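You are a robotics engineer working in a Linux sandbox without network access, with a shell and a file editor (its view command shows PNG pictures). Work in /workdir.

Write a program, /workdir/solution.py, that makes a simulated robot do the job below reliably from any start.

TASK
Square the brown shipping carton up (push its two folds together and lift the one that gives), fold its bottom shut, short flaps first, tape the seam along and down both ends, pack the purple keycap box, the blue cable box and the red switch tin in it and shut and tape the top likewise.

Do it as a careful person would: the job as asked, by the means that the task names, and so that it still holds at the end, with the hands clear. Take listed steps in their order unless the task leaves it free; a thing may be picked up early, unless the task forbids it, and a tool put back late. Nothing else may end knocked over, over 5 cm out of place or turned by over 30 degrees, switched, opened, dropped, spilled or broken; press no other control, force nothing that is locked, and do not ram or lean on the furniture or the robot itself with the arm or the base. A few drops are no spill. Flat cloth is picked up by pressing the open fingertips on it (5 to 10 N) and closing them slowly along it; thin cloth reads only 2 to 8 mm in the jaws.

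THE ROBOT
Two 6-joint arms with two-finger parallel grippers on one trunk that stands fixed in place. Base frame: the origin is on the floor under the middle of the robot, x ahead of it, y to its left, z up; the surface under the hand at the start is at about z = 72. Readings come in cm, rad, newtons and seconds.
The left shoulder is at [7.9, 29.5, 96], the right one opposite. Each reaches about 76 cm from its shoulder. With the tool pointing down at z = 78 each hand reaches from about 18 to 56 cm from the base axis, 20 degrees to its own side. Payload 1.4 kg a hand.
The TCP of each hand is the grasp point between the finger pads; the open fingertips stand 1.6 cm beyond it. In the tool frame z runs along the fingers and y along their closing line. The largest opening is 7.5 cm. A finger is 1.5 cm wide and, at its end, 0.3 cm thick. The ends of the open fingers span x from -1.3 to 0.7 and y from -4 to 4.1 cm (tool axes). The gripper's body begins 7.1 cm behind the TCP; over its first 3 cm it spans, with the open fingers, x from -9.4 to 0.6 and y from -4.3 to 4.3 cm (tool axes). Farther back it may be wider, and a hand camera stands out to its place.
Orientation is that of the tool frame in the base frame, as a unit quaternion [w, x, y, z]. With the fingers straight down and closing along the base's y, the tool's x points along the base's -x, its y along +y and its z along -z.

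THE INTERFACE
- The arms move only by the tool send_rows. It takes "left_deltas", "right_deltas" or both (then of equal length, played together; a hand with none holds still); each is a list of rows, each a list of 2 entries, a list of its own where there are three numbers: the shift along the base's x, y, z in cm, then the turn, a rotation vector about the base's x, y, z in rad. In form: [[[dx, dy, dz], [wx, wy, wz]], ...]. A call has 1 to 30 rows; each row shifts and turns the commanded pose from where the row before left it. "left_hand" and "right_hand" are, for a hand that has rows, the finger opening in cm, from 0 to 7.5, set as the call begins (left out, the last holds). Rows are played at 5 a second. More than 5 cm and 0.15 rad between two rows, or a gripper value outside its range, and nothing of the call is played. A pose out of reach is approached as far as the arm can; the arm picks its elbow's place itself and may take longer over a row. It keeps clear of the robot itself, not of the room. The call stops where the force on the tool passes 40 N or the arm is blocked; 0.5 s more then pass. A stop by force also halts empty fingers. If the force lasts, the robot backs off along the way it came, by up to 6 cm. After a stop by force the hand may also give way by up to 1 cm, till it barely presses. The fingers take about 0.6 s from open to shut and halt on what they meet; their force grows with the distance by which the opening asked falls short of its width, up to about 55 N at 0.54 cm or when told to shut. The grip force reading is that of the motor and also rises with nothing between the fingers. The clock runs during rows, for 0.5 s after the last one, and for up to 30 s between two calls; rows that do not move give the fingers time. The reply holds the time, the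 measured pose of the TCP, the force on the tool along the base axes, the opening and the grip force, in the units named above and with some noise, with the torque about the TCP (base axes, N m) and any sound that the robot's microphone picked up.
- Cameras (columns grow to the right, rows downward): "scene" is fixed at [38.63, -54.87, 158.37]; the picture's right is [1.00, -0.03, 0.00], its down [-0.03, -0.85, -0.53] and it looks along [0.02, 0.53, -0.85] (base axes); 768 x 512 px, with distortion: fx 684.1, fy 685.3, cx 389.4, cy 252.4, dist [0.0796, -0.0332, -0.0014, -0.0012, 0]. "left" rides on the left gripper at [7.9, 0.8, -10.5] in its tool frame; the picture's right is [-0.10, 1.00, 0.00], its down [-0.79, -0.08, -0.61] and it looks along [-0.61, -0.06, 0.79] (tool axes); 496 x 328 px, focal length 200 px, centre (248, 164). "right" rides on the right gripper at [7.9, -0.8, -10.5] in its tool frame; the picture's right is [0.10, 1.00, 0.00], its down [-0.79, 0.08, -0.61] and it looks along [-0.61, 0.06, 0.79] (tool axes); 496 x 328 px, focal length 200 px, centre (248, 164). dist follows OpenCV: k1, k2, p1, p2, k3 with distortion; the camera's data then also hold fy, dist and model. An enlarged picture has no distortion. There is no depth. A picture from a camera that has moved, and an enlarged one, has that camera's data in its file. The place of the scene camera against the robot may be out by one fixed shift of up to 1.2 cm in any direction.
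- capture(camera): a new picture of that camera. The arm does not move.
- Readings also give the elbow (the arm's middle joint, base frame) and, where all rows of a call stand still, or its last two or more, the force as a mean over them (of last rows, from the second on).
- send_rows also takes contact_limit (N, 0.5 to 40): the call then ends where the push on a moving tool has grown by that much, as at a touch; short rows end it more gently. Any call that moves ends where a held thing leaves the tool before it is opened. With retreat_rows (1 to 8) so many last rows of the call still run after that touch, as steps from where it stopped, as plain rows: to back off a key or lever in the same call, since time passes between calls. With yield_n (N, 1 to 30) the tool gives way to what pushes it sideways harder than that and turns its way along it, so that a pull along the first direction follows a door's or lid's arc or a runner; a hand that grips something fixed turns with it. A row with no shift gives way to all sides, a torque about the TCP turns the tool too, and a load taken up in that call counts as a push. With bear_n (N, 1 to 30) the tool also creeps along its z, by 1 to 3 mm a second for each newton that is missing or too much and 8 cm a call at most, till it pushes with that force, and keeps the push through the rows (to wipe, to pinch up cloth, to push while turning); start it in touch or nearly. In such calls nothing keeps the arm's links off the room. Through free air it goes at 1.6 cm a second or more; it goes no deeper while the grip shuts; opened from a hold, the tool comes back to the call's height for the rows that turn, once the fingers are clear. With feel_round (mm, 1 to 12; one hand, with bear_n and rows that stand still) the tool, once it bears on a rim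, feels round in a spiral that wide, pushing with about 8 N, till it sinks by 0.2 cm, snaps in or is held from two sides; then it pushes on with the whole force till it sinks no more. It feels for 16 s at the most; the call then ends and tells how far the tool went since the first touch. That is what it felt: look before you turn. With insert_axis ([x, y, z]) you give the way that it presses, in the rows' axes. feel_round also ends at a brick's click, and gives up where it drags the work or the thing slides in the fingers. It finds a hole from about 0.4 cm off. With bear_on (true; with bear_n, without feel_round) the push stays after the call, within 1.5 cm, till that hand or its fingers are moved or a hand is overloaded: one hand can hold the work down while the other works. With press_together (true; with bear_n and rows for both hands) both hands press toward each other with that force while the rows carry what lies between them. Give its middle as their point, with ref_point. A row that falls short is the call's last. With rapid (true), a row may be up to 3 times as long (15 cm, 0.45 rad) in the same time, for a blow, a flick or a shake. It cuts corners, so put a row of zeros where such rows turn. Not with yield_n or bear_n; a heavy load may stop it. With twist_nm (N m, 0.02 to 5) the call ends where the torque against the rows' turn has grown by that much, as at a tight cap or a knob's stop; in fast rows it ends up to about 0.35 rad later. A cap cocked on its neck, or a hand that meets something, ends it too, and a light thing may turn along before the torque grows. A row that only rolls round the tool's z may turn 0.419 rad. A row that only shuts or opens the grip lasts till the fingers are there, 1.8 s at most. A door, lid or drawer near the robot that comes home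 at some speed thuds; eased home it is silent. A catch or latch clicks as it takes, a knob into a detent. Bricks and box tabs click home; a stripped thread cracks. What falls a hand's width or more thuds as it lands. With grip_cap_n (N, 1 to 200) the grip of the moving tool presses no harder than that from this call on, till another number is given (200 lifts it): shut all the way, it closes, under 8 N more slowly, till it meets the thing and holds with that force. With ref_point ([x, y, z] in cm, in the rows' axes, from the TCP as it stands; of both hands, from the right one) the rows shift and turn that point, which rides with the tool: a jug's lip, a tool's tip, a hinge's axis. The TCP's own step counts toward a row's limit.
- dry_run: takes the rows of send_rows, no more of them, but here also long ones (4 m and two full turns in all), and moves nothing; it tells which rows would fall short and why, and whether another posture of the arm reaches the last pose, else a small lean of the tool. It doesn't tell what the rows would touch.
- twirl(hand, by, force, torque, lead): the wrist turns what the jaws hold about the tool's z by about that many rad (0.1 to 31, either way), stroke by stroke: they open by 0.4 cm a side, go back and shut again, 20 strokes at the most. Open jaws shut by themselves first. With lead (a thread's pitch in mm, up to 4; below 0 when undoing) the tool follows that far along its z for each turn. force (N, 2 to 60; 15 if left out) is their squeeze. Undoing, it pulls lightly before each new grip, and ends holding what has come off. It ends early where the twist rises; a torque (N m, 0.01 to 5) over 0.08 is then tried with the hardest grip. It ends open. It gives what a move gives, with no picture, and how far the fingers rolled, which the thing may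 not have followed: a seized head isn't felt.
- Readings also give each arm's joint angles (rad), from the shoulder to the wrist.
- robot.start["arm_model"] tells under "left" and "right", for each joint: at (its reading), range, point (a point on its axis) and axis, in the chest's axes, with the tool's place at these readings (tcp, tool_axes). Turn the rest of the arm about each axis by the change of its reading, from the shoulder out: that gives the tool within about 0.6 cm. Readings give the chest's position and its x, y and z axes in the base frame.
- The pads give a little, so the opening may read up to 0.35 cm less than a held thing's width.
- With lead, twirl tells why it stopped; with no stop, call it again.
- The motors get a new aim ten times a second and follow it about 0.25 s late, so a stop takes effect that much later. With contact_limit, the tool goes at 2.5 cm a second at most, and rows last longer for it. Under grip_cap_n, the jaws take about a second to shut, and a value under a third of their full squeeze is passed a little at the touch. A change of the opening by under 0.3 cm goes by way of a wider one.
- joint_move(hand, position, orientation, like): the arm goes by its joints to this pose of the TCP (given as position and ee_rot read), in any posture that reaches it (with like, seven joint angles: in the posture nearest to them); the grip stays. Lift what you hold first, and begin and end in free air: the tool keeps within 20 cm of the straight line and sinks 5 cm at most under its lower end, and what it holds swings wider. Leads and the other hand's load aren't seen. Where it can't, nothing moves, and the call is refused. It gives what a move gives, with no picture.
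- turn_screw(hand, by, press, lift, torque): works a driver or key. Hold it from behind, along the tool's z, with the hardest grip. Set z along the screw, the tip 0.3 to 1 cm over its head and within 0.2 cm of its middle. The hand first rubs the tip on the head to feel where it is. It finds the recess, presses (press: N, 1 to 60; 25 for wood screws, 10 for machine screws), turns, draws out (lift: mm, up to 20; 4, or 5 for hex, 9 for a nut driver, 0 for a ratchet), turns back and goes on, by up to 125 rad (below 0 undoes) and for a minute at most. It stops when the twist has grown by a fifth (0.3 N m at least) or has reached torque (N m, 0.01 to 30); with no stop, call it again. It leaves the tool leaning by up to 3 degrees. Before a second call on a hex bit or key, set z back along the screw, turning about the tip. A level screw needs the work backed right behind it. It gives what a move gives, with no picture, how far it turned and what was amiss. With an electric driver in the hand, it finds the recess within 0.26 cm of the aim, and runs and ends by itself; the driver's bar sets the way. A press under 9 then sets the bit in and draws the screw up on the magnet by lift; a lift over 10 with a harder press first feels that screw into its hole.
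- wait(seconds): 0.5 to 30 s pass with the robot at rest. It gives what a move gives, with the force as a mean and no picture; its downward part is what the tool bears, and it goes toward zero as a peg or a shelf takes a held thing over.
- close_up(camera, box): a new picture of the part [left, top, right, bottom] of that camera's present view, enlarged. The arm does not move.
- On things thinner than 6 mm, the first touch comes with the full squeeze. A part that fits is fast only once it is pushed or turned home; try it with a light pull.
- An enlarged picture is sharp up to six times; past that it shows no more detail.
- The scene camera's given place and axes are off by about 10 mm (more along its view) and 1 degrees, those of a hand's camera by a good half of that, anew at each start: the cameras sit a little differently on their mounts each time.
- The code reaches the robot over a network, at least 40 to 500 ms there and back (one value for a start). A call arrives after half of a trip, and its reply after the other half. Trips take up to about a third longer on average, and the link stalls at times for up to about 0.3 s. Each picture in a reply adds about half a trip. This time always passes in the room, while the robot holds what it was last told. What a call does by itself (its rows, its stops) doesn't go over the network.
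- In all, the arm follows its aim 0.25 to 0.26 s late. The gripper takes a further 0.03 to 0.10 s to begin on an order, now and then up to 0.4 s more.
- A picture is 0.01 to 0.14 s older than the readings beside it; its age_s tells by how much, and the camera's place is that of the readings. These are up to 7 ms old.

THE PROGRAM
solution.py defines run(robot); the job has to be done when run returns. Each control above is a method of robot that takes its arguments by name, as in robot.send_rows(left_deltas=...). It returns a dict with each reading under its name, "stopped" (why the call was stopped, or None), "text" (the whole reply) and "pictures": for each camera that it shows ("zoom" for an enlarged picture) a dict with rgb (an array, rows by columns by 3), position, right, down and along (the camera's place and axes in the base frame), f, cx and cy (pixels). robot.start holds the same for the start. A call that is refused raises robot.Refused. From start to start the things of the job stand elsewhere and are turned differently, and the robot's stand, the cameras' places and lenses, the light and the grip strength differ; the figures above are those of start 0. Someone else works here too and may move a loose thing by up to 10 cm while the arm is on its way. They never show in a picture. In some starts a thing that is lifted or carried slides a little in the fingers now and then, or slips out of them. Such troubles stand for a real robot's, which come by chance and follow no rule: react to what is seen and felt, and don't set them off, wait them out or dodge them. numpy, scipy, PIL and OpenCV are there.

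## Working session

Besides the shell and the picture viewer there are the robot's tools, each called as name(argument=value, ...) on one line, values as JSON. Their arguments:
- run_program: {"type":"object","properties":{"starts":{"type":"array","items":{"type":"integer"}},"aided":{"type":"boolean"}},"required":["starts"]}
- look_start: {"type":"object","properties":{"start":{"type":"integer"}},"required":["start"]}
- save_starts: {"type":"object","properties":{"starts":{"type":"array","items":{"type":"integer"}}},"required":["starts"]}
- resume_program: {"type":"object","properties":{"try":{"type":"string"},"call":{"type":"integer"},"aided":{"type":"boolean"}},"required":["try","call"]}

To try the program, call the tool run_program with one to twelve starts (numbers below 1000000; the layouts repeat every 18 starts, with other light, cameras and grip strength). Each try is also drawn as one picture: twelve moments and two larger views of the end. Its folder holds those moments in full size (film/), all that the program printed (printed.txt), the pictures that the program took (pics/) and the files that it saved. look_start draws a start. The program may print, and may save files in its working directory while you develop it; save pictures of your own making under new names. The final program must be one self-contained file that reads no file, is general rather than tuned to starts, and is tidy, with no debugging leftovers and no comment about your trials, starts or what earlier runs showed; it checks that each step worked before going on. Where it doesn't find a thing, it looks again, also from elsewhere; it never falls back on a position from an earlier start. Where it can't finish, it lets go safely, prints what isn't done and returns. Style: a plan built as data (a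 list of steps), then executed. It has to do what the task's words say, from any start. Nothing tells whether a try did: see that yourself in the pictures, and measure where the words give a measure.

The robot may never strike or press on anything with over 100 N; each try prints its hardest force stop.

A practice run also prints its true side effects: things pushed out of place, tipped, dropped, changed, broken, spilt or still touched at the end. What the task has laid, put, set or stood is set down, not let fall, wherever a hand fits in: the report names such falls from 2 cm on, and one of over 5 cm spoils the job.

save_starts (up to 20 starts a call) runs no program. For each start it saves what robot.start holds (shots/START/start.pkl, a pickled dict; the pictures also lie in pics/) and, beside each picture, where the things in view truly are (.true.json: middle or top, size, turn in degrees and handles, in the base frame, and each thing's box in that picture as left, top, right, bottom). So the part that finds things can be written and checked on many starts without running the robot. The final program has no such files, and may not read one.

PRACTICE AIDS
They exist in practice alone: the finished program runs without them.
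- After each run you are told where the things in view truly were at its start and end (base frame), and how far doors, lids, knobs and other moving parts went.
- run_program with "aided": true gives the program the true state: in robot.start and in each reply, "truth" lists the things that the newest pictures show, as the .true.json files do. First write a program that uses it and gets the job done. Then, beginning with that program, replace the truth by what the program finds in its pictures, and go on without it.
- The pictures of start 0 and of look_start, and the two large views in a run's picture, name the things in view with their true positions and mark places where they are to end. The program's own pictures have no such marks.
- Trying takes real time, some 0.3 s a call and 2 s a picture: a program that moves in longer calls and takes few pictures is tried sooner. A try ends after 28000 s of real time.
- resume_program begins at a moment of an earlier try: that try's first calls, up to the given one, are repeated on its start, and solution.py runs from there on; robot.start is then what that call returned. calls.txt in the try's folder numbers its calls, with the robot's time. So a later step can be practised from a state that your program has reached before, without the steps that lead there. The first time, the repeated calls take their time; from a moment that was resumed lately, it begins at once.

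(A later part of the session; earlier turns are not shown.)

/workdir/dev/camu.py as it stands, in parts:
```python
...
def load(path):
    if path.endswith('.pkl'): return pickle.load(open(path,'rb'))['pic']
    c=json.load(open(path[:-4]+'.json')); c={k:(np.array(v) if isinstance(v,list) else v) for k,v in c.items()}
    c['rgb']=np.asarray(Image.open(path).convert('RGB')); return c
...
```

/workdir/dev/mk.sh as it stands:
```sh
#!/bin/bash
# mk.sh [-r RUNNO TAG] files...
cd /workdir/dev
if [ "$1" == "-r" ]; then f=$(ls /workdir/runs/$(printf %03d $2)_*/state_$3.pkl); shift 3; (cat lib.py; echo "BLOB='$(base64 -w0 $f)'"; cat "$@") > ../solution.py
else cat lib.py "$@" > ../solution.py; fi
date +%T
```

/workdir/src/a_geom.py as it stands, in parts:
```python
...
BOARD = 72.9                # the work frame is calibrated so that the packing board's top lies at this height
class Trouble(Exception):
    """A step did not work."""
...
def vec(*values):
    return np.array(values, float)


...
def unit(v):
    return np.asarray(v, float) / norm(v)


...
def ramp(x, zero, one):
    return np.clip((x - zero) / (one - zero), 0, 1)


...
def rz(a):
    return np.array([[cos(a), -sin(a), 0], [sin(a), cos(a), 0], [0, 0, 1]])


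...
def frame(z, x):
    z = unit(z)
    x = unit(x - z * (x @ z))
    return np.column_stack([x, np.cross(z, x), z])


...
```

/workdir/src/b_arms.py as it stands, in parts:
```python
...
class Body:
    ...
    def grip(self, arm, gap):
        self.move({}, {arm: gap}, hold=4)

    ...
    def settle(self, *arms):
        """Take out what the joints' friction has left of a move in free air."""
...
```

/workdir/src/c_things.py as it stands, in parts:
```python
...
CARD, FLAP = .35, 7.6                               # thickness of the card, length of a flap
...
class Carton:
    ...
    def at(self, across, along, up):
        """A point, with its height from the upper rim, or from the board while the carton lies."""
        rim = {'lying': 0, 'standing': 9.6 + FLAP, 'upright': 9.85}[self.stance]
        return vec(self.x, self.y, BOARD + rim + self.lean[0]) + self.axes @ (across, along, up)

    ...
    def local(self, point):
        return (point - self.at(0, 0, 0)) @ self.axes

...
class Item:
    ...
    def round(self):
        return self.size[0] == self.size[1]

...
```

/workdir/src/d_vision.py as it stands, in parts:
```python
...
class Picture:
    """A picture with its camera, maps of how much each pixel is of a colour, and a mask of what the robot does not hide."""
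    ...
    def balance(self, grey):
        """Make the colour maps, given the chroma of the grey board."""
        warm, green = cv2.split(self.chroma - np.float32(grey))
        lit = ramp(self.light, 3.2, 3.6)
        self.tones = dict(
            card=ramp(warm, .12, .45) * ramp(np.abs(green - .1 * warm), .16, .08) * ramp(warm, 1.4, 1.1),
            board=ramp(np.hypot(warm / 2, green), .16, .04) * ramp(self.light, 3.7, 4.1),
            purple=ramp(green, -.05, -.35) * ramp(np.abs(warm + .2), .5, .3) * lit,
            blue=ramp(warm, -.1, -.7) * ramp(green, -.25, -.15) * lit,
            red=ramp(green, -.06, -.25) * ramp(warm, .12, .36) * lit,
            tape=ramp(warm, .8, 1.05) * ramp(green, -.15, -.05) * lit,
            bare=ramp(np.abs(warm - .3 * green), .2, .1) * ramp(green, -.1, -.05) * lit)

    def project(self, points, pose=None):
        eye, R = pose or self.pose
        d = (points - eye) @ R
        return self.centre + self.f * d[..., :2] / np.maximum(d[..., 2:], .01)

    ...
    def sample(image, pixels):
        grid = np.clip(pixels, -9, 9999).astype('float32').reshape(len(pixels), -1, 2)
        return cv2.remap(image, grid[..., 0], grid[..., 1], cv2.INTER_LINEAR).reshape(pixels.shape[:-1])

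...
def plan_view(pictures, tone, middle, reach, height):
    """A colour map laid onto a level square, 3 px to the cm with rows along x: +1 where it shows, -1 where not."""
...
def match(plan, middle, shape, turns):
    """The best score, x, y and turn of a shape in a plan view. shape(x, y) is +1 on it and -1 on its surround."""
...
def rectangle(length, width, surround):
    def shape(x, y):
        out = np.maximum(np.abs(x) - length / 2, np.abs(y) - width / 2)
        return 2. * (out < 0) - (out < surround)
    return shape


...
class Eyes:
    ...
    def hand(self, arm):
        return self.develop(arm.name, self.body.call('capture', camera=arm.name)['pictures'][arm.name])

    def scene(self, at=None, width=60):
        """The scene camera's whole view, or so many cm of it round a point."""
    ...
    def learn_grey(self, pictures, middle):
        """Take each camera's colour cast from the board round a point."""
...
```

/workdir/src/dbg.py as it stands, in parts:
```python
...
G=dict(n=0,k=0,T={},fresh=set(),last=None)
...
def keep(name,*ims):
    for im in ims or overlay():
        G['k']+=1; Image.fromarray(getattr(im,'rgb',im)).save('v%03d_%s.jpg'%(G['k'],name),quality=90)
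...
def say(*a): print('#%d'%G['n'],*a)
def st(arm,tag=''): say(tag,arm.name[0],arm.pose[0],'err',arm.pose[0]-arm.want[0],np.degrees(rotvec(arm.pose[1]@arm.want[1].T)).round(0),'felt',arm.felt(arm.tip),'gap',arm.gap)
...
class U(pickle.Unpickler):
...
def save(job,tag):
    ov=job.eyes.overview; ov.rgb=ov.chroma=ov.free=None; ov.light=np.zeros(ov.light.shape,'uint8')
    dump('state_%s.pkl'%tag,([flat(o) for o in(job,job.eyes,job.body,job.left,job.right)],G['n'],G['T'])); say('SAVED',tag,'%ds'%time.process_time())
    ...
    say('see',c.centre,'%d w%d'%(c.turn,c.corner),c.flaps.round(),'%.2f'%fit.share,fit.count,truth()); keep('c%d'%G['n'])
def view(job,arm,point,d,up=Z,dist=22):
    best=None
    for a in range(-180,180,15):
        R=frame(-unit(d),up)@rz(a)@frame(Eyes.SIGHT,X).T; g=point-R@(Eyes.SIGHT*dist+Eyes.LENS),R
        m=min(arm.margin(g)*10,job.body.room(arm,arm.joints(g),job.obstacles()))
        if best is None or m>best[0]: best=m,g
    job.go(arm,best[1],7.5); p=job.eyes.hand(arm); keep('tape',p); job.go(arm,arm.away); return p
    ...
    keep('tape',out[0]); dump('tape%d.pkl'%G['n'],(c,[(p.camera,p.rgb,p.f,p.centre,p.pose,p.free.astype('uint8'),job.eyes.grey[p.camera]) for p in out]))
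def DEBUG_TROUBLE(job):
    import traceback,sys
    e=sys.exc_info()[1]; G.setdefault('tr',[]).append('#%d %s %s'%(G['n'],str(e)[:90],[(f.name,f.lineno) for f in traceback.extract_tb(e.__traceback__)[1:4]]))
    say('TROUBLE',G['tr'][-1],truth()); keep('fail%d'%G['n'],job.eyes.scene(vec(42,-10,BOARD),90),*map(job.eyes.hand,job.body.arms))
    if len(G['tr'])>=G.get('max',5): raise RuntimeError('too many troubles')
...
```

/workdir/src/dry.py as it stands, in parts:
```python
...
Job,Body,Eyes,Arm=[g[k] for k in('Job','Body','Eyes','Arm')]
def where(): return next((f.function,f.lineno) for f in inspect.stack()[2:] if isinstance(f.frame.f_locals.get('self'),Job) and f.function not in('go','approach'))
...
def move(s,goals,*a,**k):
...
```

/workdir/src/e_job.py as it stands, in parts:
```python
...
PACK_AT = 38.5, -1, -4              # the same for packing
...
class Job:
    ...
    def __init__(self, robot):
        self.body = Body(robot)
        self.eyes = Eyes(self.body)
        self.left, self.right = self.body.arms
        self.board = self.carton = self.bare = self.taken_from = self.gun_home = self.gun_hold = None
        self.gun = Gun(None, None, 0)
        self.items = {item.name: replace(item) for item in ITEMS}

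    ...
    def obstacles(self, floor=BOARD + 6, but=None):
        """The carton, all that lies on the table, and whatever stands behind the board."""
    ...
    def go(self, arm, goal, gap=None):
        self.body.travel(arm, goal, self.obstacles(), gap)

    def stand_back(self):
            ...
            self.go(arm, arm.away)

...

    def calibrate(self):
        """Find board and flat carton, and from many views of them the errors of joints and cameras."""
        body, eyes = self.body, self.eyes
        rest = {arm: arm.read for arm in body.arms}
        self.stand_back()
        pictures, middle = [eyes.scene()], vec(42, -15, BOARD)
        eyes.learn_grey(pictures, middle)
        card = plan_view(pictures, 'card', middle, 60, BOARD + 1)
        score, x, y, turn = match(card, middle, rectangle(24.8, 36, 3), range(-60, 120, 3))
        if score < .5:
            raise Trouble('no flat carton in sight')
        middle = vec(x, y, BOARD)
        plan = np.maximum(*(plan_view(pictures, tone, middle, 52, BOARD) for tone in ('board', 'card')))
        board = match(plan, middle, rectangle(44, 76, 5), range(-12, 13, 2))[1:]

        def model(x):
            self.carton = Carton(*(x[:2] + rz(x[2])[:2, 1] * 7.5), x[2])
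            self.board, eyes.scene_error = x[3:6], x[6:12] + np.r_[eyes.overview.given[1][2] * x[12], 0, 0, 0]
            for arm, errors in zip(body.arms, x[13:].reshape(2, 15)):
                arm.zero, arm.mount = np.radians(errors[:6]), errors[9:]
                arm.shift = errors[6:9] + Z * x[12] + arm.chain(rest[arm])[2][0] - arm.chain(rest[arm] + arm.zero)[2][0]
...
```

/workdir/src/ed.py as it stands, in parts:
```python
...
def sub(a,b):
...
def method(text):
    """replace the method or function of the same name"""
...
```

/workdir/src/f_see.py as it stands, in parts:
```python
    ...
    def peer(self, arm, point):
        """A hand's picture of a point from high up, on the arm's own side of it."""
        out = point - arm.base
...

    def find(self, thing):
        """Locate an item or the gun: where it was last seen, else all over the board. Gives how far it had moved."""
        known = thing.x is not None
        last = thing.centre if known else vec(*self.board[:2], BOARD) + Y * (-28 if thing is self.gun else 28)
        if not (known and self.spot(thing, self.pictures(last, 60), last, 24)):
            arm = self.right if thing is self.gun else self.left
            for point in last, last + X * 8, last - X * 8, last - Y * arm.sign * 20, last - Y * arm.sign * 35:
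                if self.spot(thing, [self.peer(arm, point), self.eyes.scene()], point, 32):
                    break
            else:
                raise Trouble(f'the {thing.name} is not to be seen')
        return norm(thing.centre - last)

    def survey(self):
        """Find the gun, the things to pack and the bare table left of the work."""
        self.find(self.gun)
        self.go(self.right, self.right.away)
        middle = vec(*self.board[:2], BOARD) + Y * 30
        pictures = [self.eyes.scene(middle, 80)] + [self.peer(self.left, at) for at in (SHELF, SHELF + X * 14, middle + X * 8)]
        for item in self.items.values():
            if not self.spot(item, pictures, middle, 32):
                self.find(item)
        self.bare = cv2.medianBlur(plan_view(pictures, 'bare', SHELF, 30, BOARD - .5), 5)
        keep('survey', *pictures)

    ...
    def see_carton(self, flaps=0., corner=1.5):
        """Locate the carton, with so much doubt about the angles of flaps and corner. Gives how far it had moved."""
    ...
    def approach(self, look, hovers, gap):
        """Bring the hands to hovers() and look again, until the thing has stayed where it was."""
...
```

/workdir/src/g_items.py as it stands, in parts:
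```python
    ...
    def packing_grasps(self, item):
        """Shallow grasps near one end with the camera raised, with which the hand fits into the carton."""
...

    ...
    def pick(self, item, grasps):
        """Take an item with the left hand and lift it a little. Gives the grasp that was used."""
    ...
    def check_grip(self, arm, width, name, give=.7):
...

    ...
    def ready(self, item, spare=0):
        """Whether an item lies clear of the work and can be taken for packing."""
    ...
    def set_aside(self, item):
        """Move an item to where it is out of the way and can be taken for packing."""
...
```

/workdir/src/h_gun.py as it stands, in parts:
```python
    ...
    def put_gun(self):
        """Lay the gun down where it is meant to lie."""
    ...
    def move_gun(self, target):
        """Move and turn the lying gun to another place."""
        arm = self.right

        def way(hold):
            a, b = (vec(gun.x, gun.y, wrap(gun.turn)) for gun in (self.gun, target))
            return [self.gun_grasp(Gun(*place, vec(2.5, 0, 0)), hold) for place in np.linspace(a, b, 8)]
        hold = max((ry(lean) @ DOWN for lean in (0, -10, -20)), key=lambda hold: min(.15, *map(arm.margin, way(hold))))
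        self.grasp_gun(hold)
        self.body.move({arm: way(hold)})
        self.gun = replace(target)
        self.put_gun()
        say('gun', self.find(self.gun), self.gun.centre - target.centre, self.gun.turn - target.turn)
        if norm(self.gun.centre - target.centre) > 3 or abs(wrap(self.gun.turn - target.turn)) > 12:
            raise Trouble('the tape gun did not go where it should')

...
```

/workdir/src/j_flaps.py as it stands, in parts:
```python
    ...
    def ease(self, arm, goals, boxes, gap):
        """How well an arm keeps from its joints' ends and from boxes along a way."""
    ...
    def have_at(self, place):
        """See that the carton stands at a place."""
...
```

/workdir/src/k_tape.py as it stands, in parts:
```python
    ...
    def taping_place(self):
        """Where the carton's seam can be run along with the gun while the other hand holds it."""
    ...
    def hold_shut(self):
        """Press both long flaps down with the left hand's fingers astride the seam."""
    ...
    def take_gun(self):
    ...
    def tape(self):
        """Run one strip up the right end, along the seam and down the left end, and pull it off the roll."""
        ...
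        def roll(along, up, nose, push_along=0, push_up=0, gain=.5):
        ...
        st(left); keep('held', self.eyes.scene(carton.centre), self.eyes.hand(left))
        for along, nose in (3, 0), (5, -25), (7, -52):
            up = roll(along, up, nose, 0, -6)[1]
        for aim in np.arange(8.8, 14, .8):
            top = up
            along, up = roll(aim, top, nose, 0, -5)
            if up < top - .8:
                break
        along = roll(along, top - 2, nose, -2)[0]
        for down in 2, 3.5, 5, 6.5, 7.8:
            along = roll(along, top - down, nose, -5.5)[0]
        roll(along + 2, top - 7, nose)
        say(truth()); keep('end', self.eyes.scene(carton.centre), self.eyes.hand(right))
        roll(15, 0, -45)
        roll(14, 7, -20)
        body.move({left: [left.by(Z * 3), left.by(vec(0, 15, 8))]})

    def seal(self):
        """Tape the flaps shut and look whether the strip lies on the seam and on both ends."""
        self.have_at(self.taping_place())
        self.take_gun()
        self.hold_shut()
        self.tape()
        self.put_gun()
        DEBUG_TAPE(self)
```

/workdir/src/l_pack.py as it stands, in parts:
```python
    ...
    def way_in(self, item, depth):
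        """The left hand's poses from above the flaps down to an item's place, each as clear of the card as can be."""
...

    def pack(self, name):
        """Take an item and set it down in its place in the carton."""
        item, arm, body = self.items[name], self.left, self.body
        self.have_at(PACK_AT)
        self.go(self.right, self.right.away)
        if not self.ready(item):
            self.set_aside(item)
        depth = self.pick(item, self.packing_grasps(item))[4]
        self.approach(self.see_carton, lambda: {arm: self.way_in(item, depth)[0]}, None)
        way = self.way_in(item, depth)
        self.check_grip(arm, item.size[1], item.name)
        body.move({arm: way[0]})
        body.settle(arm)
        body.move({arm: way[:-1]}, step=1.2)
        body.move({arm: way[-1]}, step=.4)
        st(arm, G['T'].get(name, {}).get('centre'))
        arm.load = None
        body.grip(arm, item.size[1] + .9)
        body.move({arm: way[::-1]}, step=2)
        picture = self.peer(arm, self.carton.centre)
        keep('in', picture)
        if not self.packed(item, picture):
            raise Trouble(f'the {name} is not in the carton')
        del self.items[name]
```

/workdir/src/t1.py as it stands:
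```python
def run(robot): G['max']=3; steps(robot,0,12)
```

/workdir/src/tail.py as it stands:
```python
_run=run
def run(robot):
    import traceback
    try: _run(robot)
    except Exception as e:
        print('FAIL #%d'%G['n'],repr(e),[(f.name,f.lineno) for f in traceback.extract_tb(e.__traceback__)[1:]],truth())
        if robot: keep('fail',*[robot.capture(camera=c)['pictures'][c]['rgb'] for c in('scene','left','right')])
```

```bash
cd /workdir/runs; for s in 20 30 33; do echo == $s; grep -n -A22 ' 7.0 .* -52' 059_start$s/log.txt | cut -c1-150 | head -19; done; echo == 23; grep -A22 -- '-14.0 -6.3' 059_start23/log.txt | cut -c1-130 | head -22
```

```text
== 20
102:#328 7.0 1.4 -52 [-0.1  6.6  1.2] [-1.  1. -6.] rip
103-#329 8.8 1.2 -52 [0.1 8.7 1.3] [-0.  0. -6.] rip
104-#330 9.6 1.3 -52 [-0.2  9.3  1.3] [-0.  0. -6.]
105-#331 10.4 1.3 -52 [ 0.  11.2  0.4] [ 1. -2. -5.]
106-#332 11.2 -0.7 -52 [-0.3 11.1 -0.5] [ 2. -4. -2.] rip
107-#333 11.1 -0.7 -52 [-0.3 10.9 -0.5] [ 3. -8. -3.]
108-#334 10.9 -2.2 -52 [ 0.6 10.8 -0.6] [  5. -11.  -8.]
109-#335 10.8 -3.7 -52 [ 1.4 10.7 -0.7] [  3. -10.  -9.]
110-#336 10.7 -5.2 -52 [ 1.6 10.9 -0.9] [  1.  -9. -11.]
111-#337 10.9 -6.5 -52 [ 1.7 10.9 -0.9] [ -0.  -8. -13.]
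112-#338 12.9 -5.7 -52 [-1.3 12.8 -5.8] [-2.  1.  0.]
113-#338 T [ 45.9 -16.2  85.3] 45 t90 w90 b 90 90 90 90 t 0? 0 0 2?
114-#341 15.0 0.0 -45 [-0.6 15.4  0.1] [ 2. -2. -3.]
115-#342 14.0 7.0 -20 [-0.3 14.5  7.2] [ 3. -1. -5.]
116-  [344] heard: snap
117-#353 see [ 45.9 -16.2  85.5] 45 w90 [90. 90. 90. 87.] 1.00 145 T? [ 46.  -16.1  85.3] 45 t90 w90? b 89? 90? 89? 90? t 0? 0? 0? 0?
118-#360 SAVED 12 18s
== 30
99:#304 7.0 1.5 -52 [-0.2  6.7  1.5] [-1.  1. -4.] rip
100-#305 8.8 1.5 -52 [-0.4  8.2  1.5] [-1.  2. -4.]
101-#306 9.6 1.5 -52 [-0.4  8.9  1.5] [-1.  1. -4.] rip
102-#307 10.4 1.5 -52 [-0.2  9.6  1.5] [-1.  2. -4.]
103-#308 11.2 1.5 -52 [-0.5 11.9 -0.9] [ 1.  0. -1.]
104-#309 11.9 -0.5 -52 [ 0.2 11.5 -0.7] [ 0. -1.  2.]
105-#310 11.5 -0.5 -52 [ 0.2 11.  -0.6] [ 2. -6.  0.] rip
106-#311 11.0 -2.0 -52 [ 0.6 10.9 -1.1] [ 4. -9. -3.]
107-#312 10.9 -3.5 -52 [ 0.6 10.9 -2.3] [ 3. -8. -3.] rip
108-#313 10.9 -5.0 -52 [ 0.5 10.9 -3.7] [ 1. -6. -2.] rip
109-#314 10.9 -6.3 -52 [ 0.3 10.9 -4.9] [ 0. -6. -1.]
110-#315 12.9 -5.5 -52 [-0.5 12.7 -5.4] [-1.  1.  1.]
111-#315 T [ 46.2 -14.8  85.3] 45 t90 w90 b 90? 90 90 90 t 0? 0 0 0
112-#318 15.0 0.0 -45 [-0.1 15.   0. ] [-0.  0. -0.]
113-  [319] heard: snap
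114-#319 14.0 7.0 -20 [ 0.1 14.2  7. ] [-1.  0.  1.] snap
115-#330 see [ 46.3 -14.7  85.3] 44 w90 [90. 85. 90. 86.] 0.94 161 T? [ 46.3 -14.7  85.3] 45 t90 w90? b 90 90? 90? 90 t 0? 2? 0? 0?
116-#339 SAVED 12 17s
== 33
108:#330 7.0 1.6 -52 [-0.1  6.6  1.2] [-2.  3. -3.] rip
109-#331 8.8 1.2 -52 [0.1 8.2 1.3] [-2.  3. -3.] rip
110-#332 9.6 1.3 -52 [-0.1  9.   1.3] [-2.  2. -4.]
111-#333 10.4 1.3 -52 [-0.1  9.7  1.3] [-2.  2. -5.] rip
112-#334 11.2 1.3 -52 [-0.1 10.4  1.3] [-2.  2. -5.]
113-#335 12.0 1.3 -52 [-0.4 12.7 -1.2] [-1.  0. -2.]
114-#336 12.7 -0.7 -52 [-0.5 12.2 -1.8] [-1.  0.  4.]
115-#337 12.2 -0.7 -52 [-0.4 11.7 -1.6] [ 2. -6.  1.] rip
116-#338 11.7 -2.2 -52 [ 0.3 11.6 -2.2] [ 4. -8. -2.]
117-#339 11.6 -3.7 -52 [ 0.5 11.6 -3.4] [ 3. -8. -3.]
118-#340 11.6 -5.2 -52 [ 0.5 11.6 -4.8] [ 2. -7. -2.] rip
119-#341 11.6 -6.5 -52 [ 0.4 11.6 -5.8] [ 1. -6. -2.]
120-#342 13.6 -5.7 -52 [-0.2 13.6 -5.9] [ 0. -0. -0.]
121-#342 T [47.  -9.7 85.3] 47 t90 w90 b 90 90 90 90 t 0? 2 0 0
122-#345 15.0 0.0 -45 [ 0.4 15.3  0.1] [ 1. -1. -2.]
123-  [346] heard: snap
124-#346 14.0 7.0 -20 [ 0.  14.4  7.2] [ 2. -1. -3.] snap
125-#357 see [46.5 -9.6 85.3] 46 w90 [90. 89. 90. 76.] 0.98 140 T? [47.  -9.7 85.3] 47 t90 w90? b 90? 90? 90? 90? t 0? 2? 0? 0?
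126-#364 SAVED 12 18s
== 23
#350 -14.0 -6.3 15 [ -0.4 -13.7  -7. ] [ 1. -1.  2.]
#351 -11.8 -6.3 15 [  0.2 -12.1  -6.9] [2. 5. 2.]
#352 -12.1 -4.3 15 [  0.1 -12.1  -5.8] [-0.  5.  3.]
#353 -12.1 -2.3 15 [  0.1 -12.1  -3.5] [0. 4. 4.] rip
#354 -12.1 -0.4 15 [ -0.  -12.1  -1.8] [-0.  4.  4.] rip
#355 -12.1 -0.4 15 [ -0.  -12.4  -1.7] [0. 2. 4.]
#356 -12.1 0.2 15 [ -0.  -12.4  -1.5] [-0.  2.  4.]
#357 -12.1 0.2 15 [  0.  -12.5  -1.1] [-0.  1.  4.]
#358 -12.1 0.7 15 [  0.  -12.5  -0.6] [-0.  1.  4.]
#359 -12.1 1.2 15 [  0.  -12.5   0.1] [0. 1. 4.]
#360 -12.1 1.6 15 [  0.  -12.6   0.6] [0. 1. 4.]
#361 -12.1 2.0 15 [ -0.  -12.5   1.1] [0. 1. 4.]
#362 -12.1 2.3 15 [  0.1 -11.9   1.6] [0. 1. 2.] rip
#363 -12.1 2.6 15 [  0.1 -11.9   1.8] [-0.  2.  3.]
Could not tape the bottom: the roller did not get over the edge
#363 TROUBLE #363 the roller did not get over the edge [('seal', 1713), ('tape', 1680)] T [ 46.2 -14.5  85.3] 45 t90 w90 b 90 86 9
```

```bash
cd /workdir; cat dev/M.py dev/sheet.py; cat src/mk.sh src/ed.py; ls runs/059_start20 | grep -i tape; python3 - <<'E'
from PIL import Image
import glob
ims=[Image.open(f).resize((496,328)) for s in (20,30,33) for f in sorted(glob.glob(f'runs/059_start{s}/v*_tape.jpg'))]
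W=Image.new('RGB',(496*3,328*3))
for i,m in enumerate(ims): W.paste(m,(i%3*496,i//3*328))
W.save('tmp/s.png')
E
```

```text
import runpy,json,glob,numpy as np,io,pickle
_M=runpy.run_path('/workdir/solution.py'); g=_M['run'].__globals__; globals().update({k:v for k,v in g.items() if not k.startswith('__')})
def qof(f):
    j=json.load(open(f)); s=1 if 'left' in f else -1; a=Arm('a',s)
    C=frame(vec(*j['along']),vec(*j['right'])); T=frame(vec(-.61,-.06*s,.79),vec(-.1*s,1,0)); R=C@T.T
    a.gap=7.5; return a,a.inverse(vec(*j['position'])-R@(7.9,.8*s,-10.5),R)
def state(run,tag):
    ds,n,T=U(open(glob.glob('/workdir/runs/%s*/state_%s.pkl'%(run,tag))[0] if '_' not in run else '/workdir/runs/%s/state_%s.pkl'%(run,tag),'rb')).load()
    job,eyes,body,l,r=os_=[c.__new__(c) for c in(Job,Eyes,Body,Arm,Arm)]
    for o,d in zip(os_,ds): o.__dict__.update(d)
    job.body=eyes.body=body; job.eyes=eyes; job.left=body.left=l; job.right=body.right=r; body.arms=(l,r); job.T=T; return job
import sys,glob,os,numpy as np
from PIL import Image,ImageDraw
# usage: sheet.py [rundir|last] [cols] [width] [pattern]
d=sys.argv[1] if len(sys.argv)>1 else 'last'
if d=='last': d=sorted(glob.glob('/workdir/runs/*'),key=lambda x:int(os.path.basename(x).split('_')[0]))[-1]
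elif '_' in d: d='/workdir/runs/'+d
elif not os.path.isdir(d): d=glob.glob('/workdir/runs/%03d_*'%int(d))[0]
cols=int(sys.argv[2]) if len(sys.argv)>2 else 3
w=int(sys.argv[3]) if len(sys.argv)>3 else 512
pats=sys.argv[4:] or ['v*.[pj][np]g']
fs=[f for p in pats for f in sorted(glob.glob(d+'/'+p))]
h=w*2//3; rows=(len(fs)+cols-1)//cols
m=Image.new('RGB',(cols*w,rows*h))
for i,f in enumerate(fs):
    im=Image.open(f).convert('RGB').resize((w,h),Image.LANCZOS)
    a=np.asarray(im)/255.; im=Image.fromarray((a**0.8*255).astype('uint8'))
    ImageDraw.Draw(im).text((3,3),os.path.basename(f)[:-4],fill=(255,255,0))
    m.paste(im,(i%cols*w,i//cols*h))
m.save('/workdir/tmp/s.png'); print(d,len(fs))
#!/bin/bash
# mk.sh [-r RUNDIR TAG] test.py   (dev build)
cd /workdir/src
B=""
if [ "$1" == "-r" ]; then f=$(ls /workdir/runs/$2/state_$3.pkl /workdir/runs/$2_*/state_$3.pkl 2>/dev/null); shift 3; B="BLOB='$(python3 -c "import zlib,base64;print(base64.b64encode(zlib.compress(open('$f','rb').read())).decode())")'"; fi
(cat [a-z]_*.py dbg.py; echo "$B"; cat "$@" tail.py) > ../solution.py
python3 -m py_compile ../solution.py; date +%T
import glob,sys
def sub(a,b):
    hit=[f for f in sorted(glob.glob('/workdir/src/[a-z]_*.py'))+['/workdir/src/dbg.py'] if a in open(f).read()]
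    if len(hit)!=1 or open(hit[0]).read().count(a)!=1: print('!! NOT UNIQUE',hit,a[:70]); return
    s=open(hit[0]).read(); open(hit[0],'w').write(s.replace(a,b))
def method(text):
    """replace the method or function of the same name"""
    import re
    text=text.strip('\n'); m=re.match(r'( *)def (\w+)\(',text); ind,name=m.groups()
    pat=re.compile(r'^%sdef %s\(.*?(?=\n+ {0,%d}\S|\n*\Z)'%(ind,name,len(ind)),re.S|re.M)
    hit=[f for f in sorted(glob.glob('/workdir/src/[a-z]_*.py')) if pat.search(open(f).read())]
    if len(hit)!=1 or len(pat.findall(open(hit[0]).read()))!=1: print('!! NOT UNIQUE',hit,name); return
    s=open(hit[0]).read(); open(hit[0],'w').write(pat.sub(lambda _:text,s))
tape360.pkl
v066_tape.jpg
v067_tape.jpg
v068_tape.jpg
```

View /workdir/tmp/s.png

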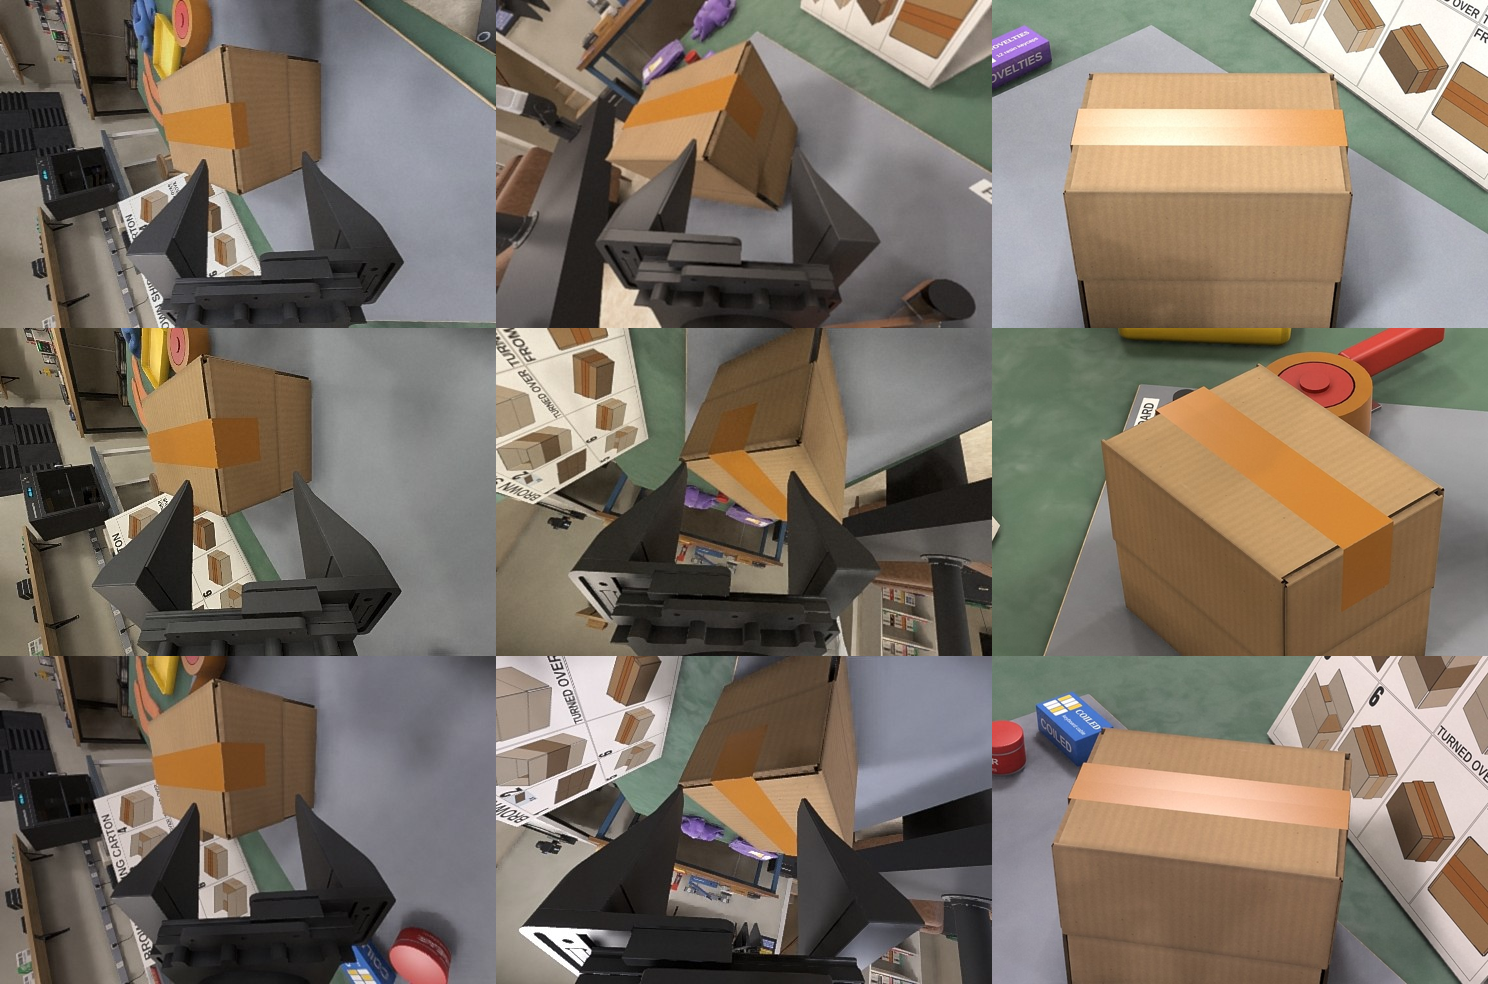

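```bash
cd /workdir/dev; cat > /tmp/tp.py <<'E'
from M import *
np.set_printoptions(precision=2,suppress=True,linewidth=190)
for s in 20,30,33:
    c,ps=U(open(glob.glob(f'/workdir/runs/059_start{s}/tape*.pkl')[0],'rb')).load()
    for cam,rgb,f,centre,pose,free,grey in ps[1:]:
        p=Picture(cam,dict(rgb=rgb,f=f,cx=centre[0]+.5,cy=centre[1]+.5,position=pose[0],along=pose[1][:,2],right=pose[1][:,0])); p.free=free.astype('float32')
        sg=1 if cam=='left' else -1
        line=[(sg*a,.35) for a in (1,3,5,7,9)]+[(sg*10.5,-d) for d in (1,2,3,4,5,6,7)]
        px=p.project(np.array([[c.at(a,*at) for a in (-5,0,5)] for at in line]))
        w=p.sample(p.chroma[...,0].copy(),px); fr=p.sample(p.free,px)
        print(s,cam,c.local(pose[0]).round(),w[:,1]-w[:,[0,2]].mean(1), (fr>.9).sum(1))
E
PYTHONPATH=. python3 /tmp/tp.py
```

```text
Traceback (most recent call last):
  File "/tmp/tp.py", line 1, in <module>
    from M import *
  File "/workdir/dev/M.py", line 2, in <module>
    _M=runpy.run_path('/workdir/solution.py'); g=_M['run'].__globals__; globals().update({k:v for k,v in g.items() if not k.startswith('__')})
  File "/workdir/solution.py", line 10, in <module>
    import cv2
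ModuleNotFoundError: No module named 'cv2'
```

```bash
cd /workdir/dev; echo $PYTHONPATH; cp /tmp/tp.py tp.py; python3 tp.py
```

```text
20 left [-1. 28. 12.] [ 0.75  0.85  0.79  0.78  0.8   0.68  0.58  0.03  0.02 -0.01 -0.    0.  ] [2 2 2 2 3 3 3 3 3 3 3 3]
20 right [-13. -23.  11.] [ 0.79  0.79  0.8   0.8   0.79  0.43  0.45  0.48  0.45  0.46  0.37 -0.02] [3 3 3 2 2 3 3 3 3 3 3 3]
30 left [-1. 28. 11.] [ 0.72  0.92  0.75  0.74  0.75  0.69  0.63  0.63  0.63  0.63  0.6  -0.  ] [2 2 2 2 3 3 3 3 3 3 3 3]
30 right [-13. -23.  10.] [1.   1.   0.98 0.83 0.79 0.55 0.51 0.53 0.49 0.52 0.55 0.12] [2 2 2 2 3 3 3 3 3 3 3 3]
33 left [-1. 28. 12.] [0.81 1.02 0.81 0.8  0.81 0.58 0.56 0.56 0.56 0.56 0.56 0.02] [2 2 2 2 3 3 3 3 3 3 3 3]
33 right [-11. -22.  10.] [0.99 0.99 0.97 0.79 0.75 0.49 0.45 0.44 0.39 0.36 0.31 0.03] [2 2 2 2 3 3 3 3 3 3 3 3]
```

```bash
cd /workdir/src; cat > /tmp/e.py <<'E'
from ed import *
sub('''        along = roll(along, top - 2, nose, -2)[0]
        for down in 2, 3.5, 5, 6.5, 7.8:
            along = roll(along, top - down, nose, -5.5)[0]
        roll(along + 2, top - 7, nose)
''','''        roll(max(along, 12) + .4, top - 3.2, nose)
        wall, force = roll(11.6, top - 3.2, nose, -3.5)[0], 4
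        for down in 3.4, 4.8, 6.2, 7.4:
            up = roll(wall, top - down, nose, -force, -1.5)[1]
            force = 4 if up < top - down + 1.3 else 1.5
        roll(wall + 2, top - 7, nose)
''')
method('''
    def seal(self):
        """Tape the flaps shut and look whether the strip lies on the seam and on both ends."""
        self.have_at(self.taping_place())
        self.take_gun()
        self.hold_shut()
        self.tape()
        self.put_gun()
        self.stand_back()
        self.see_carton(3)
        if not (self.taped(self.left, (0, 1, .9)) and self.taped(self.right, (-.7, -.7, .7))):
            raise Trouble('the strip does not cover the seam and both ends')

    def taped(self, arm, side):
        """Whether a hand's camera, looking from a side, sees tape on its half of the seam and down its end."""
        carton = self.carton
        picture = self.look_from(arm, carton.at(0, 10.5 * arm.sign, -3), carton.axes @ unit(side) * 22)
        self.go(arm, arm.away)
        line = [(along, CARD) for along in (1, 3, 5, 7, 9)] + [(10.5, -down) for down in (1.5, 2.5, 3.7)]
        pixels = picture.project(np.array([[carton.at(across, along * arm.sign, up) for across in (0, -5.3, 5.3)] for along, up in line]))
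        warm = np.where(picture.sample(picture.free, pixels) > .9, picture.sample(cv2.split(picture.chroma)[0], pixels), np.nan)
        contrast = warm[:, 0] - np.fmin(warm[:, 1], warm[:, 2])
        say('taped', arm.name, contrast * 10); keep('tape', picture)
        return (contrast > .2).sum() > 4 and not (contrast < .2).any()
''')
sub('''    def find(self, thing):''','''    def look_from(self, arm, point, offset):
        """A hand's picture of a point from so far off it, with the wrist rolled as suits the arm."""
        boxes = self.obstacles()
        turns = [frame(-offset, Z) @ rz(roll) @ frame(Eyes.SIGHT, X).T for roll in range(-180, 180, 15)]
        self.go(arm, max(((point + offset - R @ Eyes.LENS, R) for R in turns), key=lambda pose: self.ease(arm, [pose], boxes, 7.5)), 7.5)
        return self.eyes.hand(arm)

    def find(self, thing):''')
sub('''            tape=ramp(warm, .8, 1.05) * ramp(green, -.15, -.05) * lit,
''','')
sub('''        pictures, middle = [eyes.scene()], vec(42, -15, BOARD)
        eyes.learn_grey(pictures, middle)
        card = plan_view(pictures, 'card', middle, 60, BOARD + 1)
        score, x, y, turn = match(card, middle, rectangle(24.8, 36, 3), range(-60, 120, 3))
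        if score < .5:
            raise Trouble('no flat carton in sight')
        middle = vec(x, y, BOARD)
''','''        pictures = [eyes.scene()]
        x, y, turn = self.find_flat(pictures[0])
        middle = vec(x, y, BOARD)
''')
sub('''    def calibrate(self):''','''    def find_flat(self, picture):
        """The rough x, y and turn of the flat carton in a picture; failing that, the hands look as well."""
        pictures, middle = [picture], vec(42, -15, BOARD)
        for arm in None, *self.body.arms:
            if arm:
                pictures.append(self.peer(arm, middle + Y * arm.sign * 10))
                self.go(arm, arm.away)
            self.eyes.learn_grey(pictures, middle)
            card = plan_view(pictures, 'card', middle, 60, BOARD + 1)
            score, *place = match(card, middle, rectangle(24.8, 36, 3), range(-60, 120, 3))
            if score > .5:
                return place
        raise Trouble('no flat carton in sight')

    def calibrate(self):''')
sub("        say('gun', self.find(self.gun), self.gun.centre - target.centre, self.gun.turn - target.turn)","        self.find(self.gun)\n        say('gun', self.gun.centre - target.centre, self.gun.turn - target.turn)")
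method('''
    def packed(self, item):
        """Whether the left hand, from above, sees an item's colour through the carton's mouth."""
        picture = self.peer(self.left, self.carton.centre)
        points = np.array([self.carton.at(a, b, item.size[2] - 9.1) for a in np.arange(-7, 7.1, .5) for b in np.arange(-10, 10.1, .5)])
        area = picture.sample(picture.tones[item.tone] * picture.free, picture.project(points)).sum() / 4
        say(item.tone, area); keep('in', picture)
        return area > 5
''')
method('''
    def pack(self, name):
        """See that an item gets into the carton; one that was lost on the way may be there already."""
        item = self.items[name]
        self.have_at(PACK_AT)
        self.go(self.right, self.right.away)
        if not (self.on_its_way is item and self.packed(item)):
            self.put_in(item)
            if not self.packed(item):
                raise Trouble(f'the {name} is not in the carton')
        del self.items[name]

    def put_in(self, item):
        """Take an item and set it down in its place in the carton."""
        arm, body = self.left, self.body
        if not self.ready(item):
            self.set_aside(item)
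        depth = self.pick(item, self.packing_grasps(item))[4]
        self.on_its_way = item
        self.approach(self.see_carton, lambda: {arm: self.way_in(item, depth)[0]}, None)
        way = self.way_in(item, depth)
        self.check_grip(arm, item.size[1], item.name)
        body.move({arm: way[0]})
        body.settle(arm)
        body.move({arm: way[:-1]}, step=1.2)
        body.move({arm: way[-1]}, step=.4)
        st(arm, G['T'].get(item.name, {}).get('centre'))
        arm.load = None
        body.grip(arm, item.size[1] + .9)
        body.move({arm: way[::-1]}, step=2)
''')
sub("self.taken_from = self.gun_home","self.taken_from = self.on_its_way = self.gun_home")
s=open('dbg.py').read(); a=s.index('def view('); b=s.index('def DEBUG_TROUBLE'); open('dbg.py','w').write(s[:a]+s[b:])
E
PYTHONPATH=.:$PYTHONPATH python3 /tmp/e.py; cat td.py tail.py dry.py; grep -c "'tape'" *.py | grep -v :0
```

```text
def run(robot):
    job=begin(robot)
    for i,(n,f,*a) in list(enumerate(PLAN))[3:]:
        try: f(job,*a)
        except Trouble as e: print(i,n,'TROUBLE',e)
_run=run
def run(robot):
    import traceback
    try: _run(robot)
    except Exception as e:
        print('FAIL #%d'%G['n'],repr(e),[(f.name,f.lineno) for f in traceback.extract_tb(e.__traceback__)[1:]],truth())
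        if robot: keep('fail',*[robot.capture(camera=c)['pictures'][c]['rgb'] for c in('scene','left','right')])
# dry.py: run solution.py (built with -r) against an ideal robot with vision stubbed; report margins and clearances
import pickle,sys,numpy as np,runpy,inspect
from scipy.spatial.transform import Rotation as Ro
M=runpy.run_path('/workdir/solution.py'); g=M['run'].__globals__
Job,Body,Eyes,Arm=[g[k] for k in('Job','Body','Eyes','Arm')]
def where(): return next((f.function,f.lineno) for f in inspect.stack()[2:] if isinstance(f.frame.f_locals.get('self'),Job) and f.function not in('go','approach'))
def play(s,paths,grips=None,**k):
    for a in paths: a.read=a.q; a.command=paths[a][-1]
    for a,v in (grips or {}).items(): a.gap=v
_move=Body.move
def move(s,goals,*a,**k):
    _move(s,goals,*a,**k); o=[]
    for arm,gs in goals.items():
        gs=gs if isinstance(gs,list) else [gs]
        w=min(gs,key=arm.margin)
        if arm.margin(w)<.03: o.append('%s margin %.2f %s'%(arm.name,arm.margin(w),(arm.inverse(w[0]-arm.shift,w[1])-arm.zero).round(2).tolist()))
        c=g['box_gap'](arm.balls(arm.q)[:-7],g['CHEST'])
        if c<1: o.append('chest %.1f'%c)
    d=g['ball_gap'](s.left.balls(s.left.q),s.right.balls(s.right.q))
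    if d<1.5: o.append('load %.1f'%d)
    L=s.right.load; s.right.load=None; d=g['ball_gap'](s.left.balls(s.left.q),s.right.balls(s.right.q)); s.right.load=L
    if d<4: o.append('pair %.1f'%d)
    if o: print(where(),*o)
g['G']['r']={}; Body.play=play; Body.move=move; Body.call=lambda *a,**k:{}
Job.see_carton=lambda *a,**k:0; Job.find=lambda *a,**k:0; Job.check_grip=lambda *a,**k:0
_ro=Job.roller; Job.roller=lambda s:_ro(s)+s.carton.axes[:,1]*2*(s.carton.local(_ro(s))[2]>1 and s.carton.local(_ro(s))[1]<-11.5)-g['Z']*2*(s.carton.local(_ro(s))[2]>0 and 13>s.carton.local(_ro(s))[1]>11.5)
Job.packed=lambda *a:1; Eyes.scene=Eyes.hand=lambda *a,**k:0
for k in('keep','save','st','DEBUG_TAPE')+(() if 'v' in sys.argv else ('say',)): g[k]=lambda *a,**k:0
M['run'](None)
k_tape.py:1
```

```bash
cd /workdir/src; sed -i 's/^Job.packed=lambda \*a:1;/Job.packed=lambda *a:1; Job.taped=lambda s,arm,side:(s.look_from(arm,s.carton.at(0,10.5*arm.sign,-3),s.carton.axes@g["unit"](side)*22),print("look",arm.name,"%.2f"%arm.margin(arm.want)),s.go(arm,arm.away));/' dry.py; for s in 20 33; do ./mk.sh -r 059_start$s 2 td.py; python3 dry.py | cut -c1-150; done; echo "def run(robot): G['max']=4; steps(robot)" > t1.py; ./mk.sh t1.py
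```

```text
06:30:52
('fold_side', 1631) pair 3.3
look left 1.06
look right 0.30
FAIL #104 AttributeError("'Job' object has no attribute 'on_its_way'") [('run', 2034), ('pack', 1840)] T?? [ 44.6 -15.8  73.5] -3 t0 w178? b 0? 0? 0? 
06:30:55
('square', 1450) right margin -0.47 [0.82, 1.35, 0.23, 1.71, -0.63, 1.17]
('square', 1453) right margin -0.41 [0.81, 1.31, 0.29, 1.68, -0.63, 1.17]
('fold_ends', 1600) right margin 0.02 [-0.1, 0.41, 1.22, 1.51, 0.79, -1.73]
('fold_side', 1631) pair 3.3
look left 0.97
look right 0.32
FAIL #96 AttributeError("'Job' object has no attribute 'on_its_way'") [('run', 2034), ('pack', 1840)] T?? [43.2 -5.3 73.5] -7 t0 w178? b 0? 0? 0? 0? t
06:30:59
```

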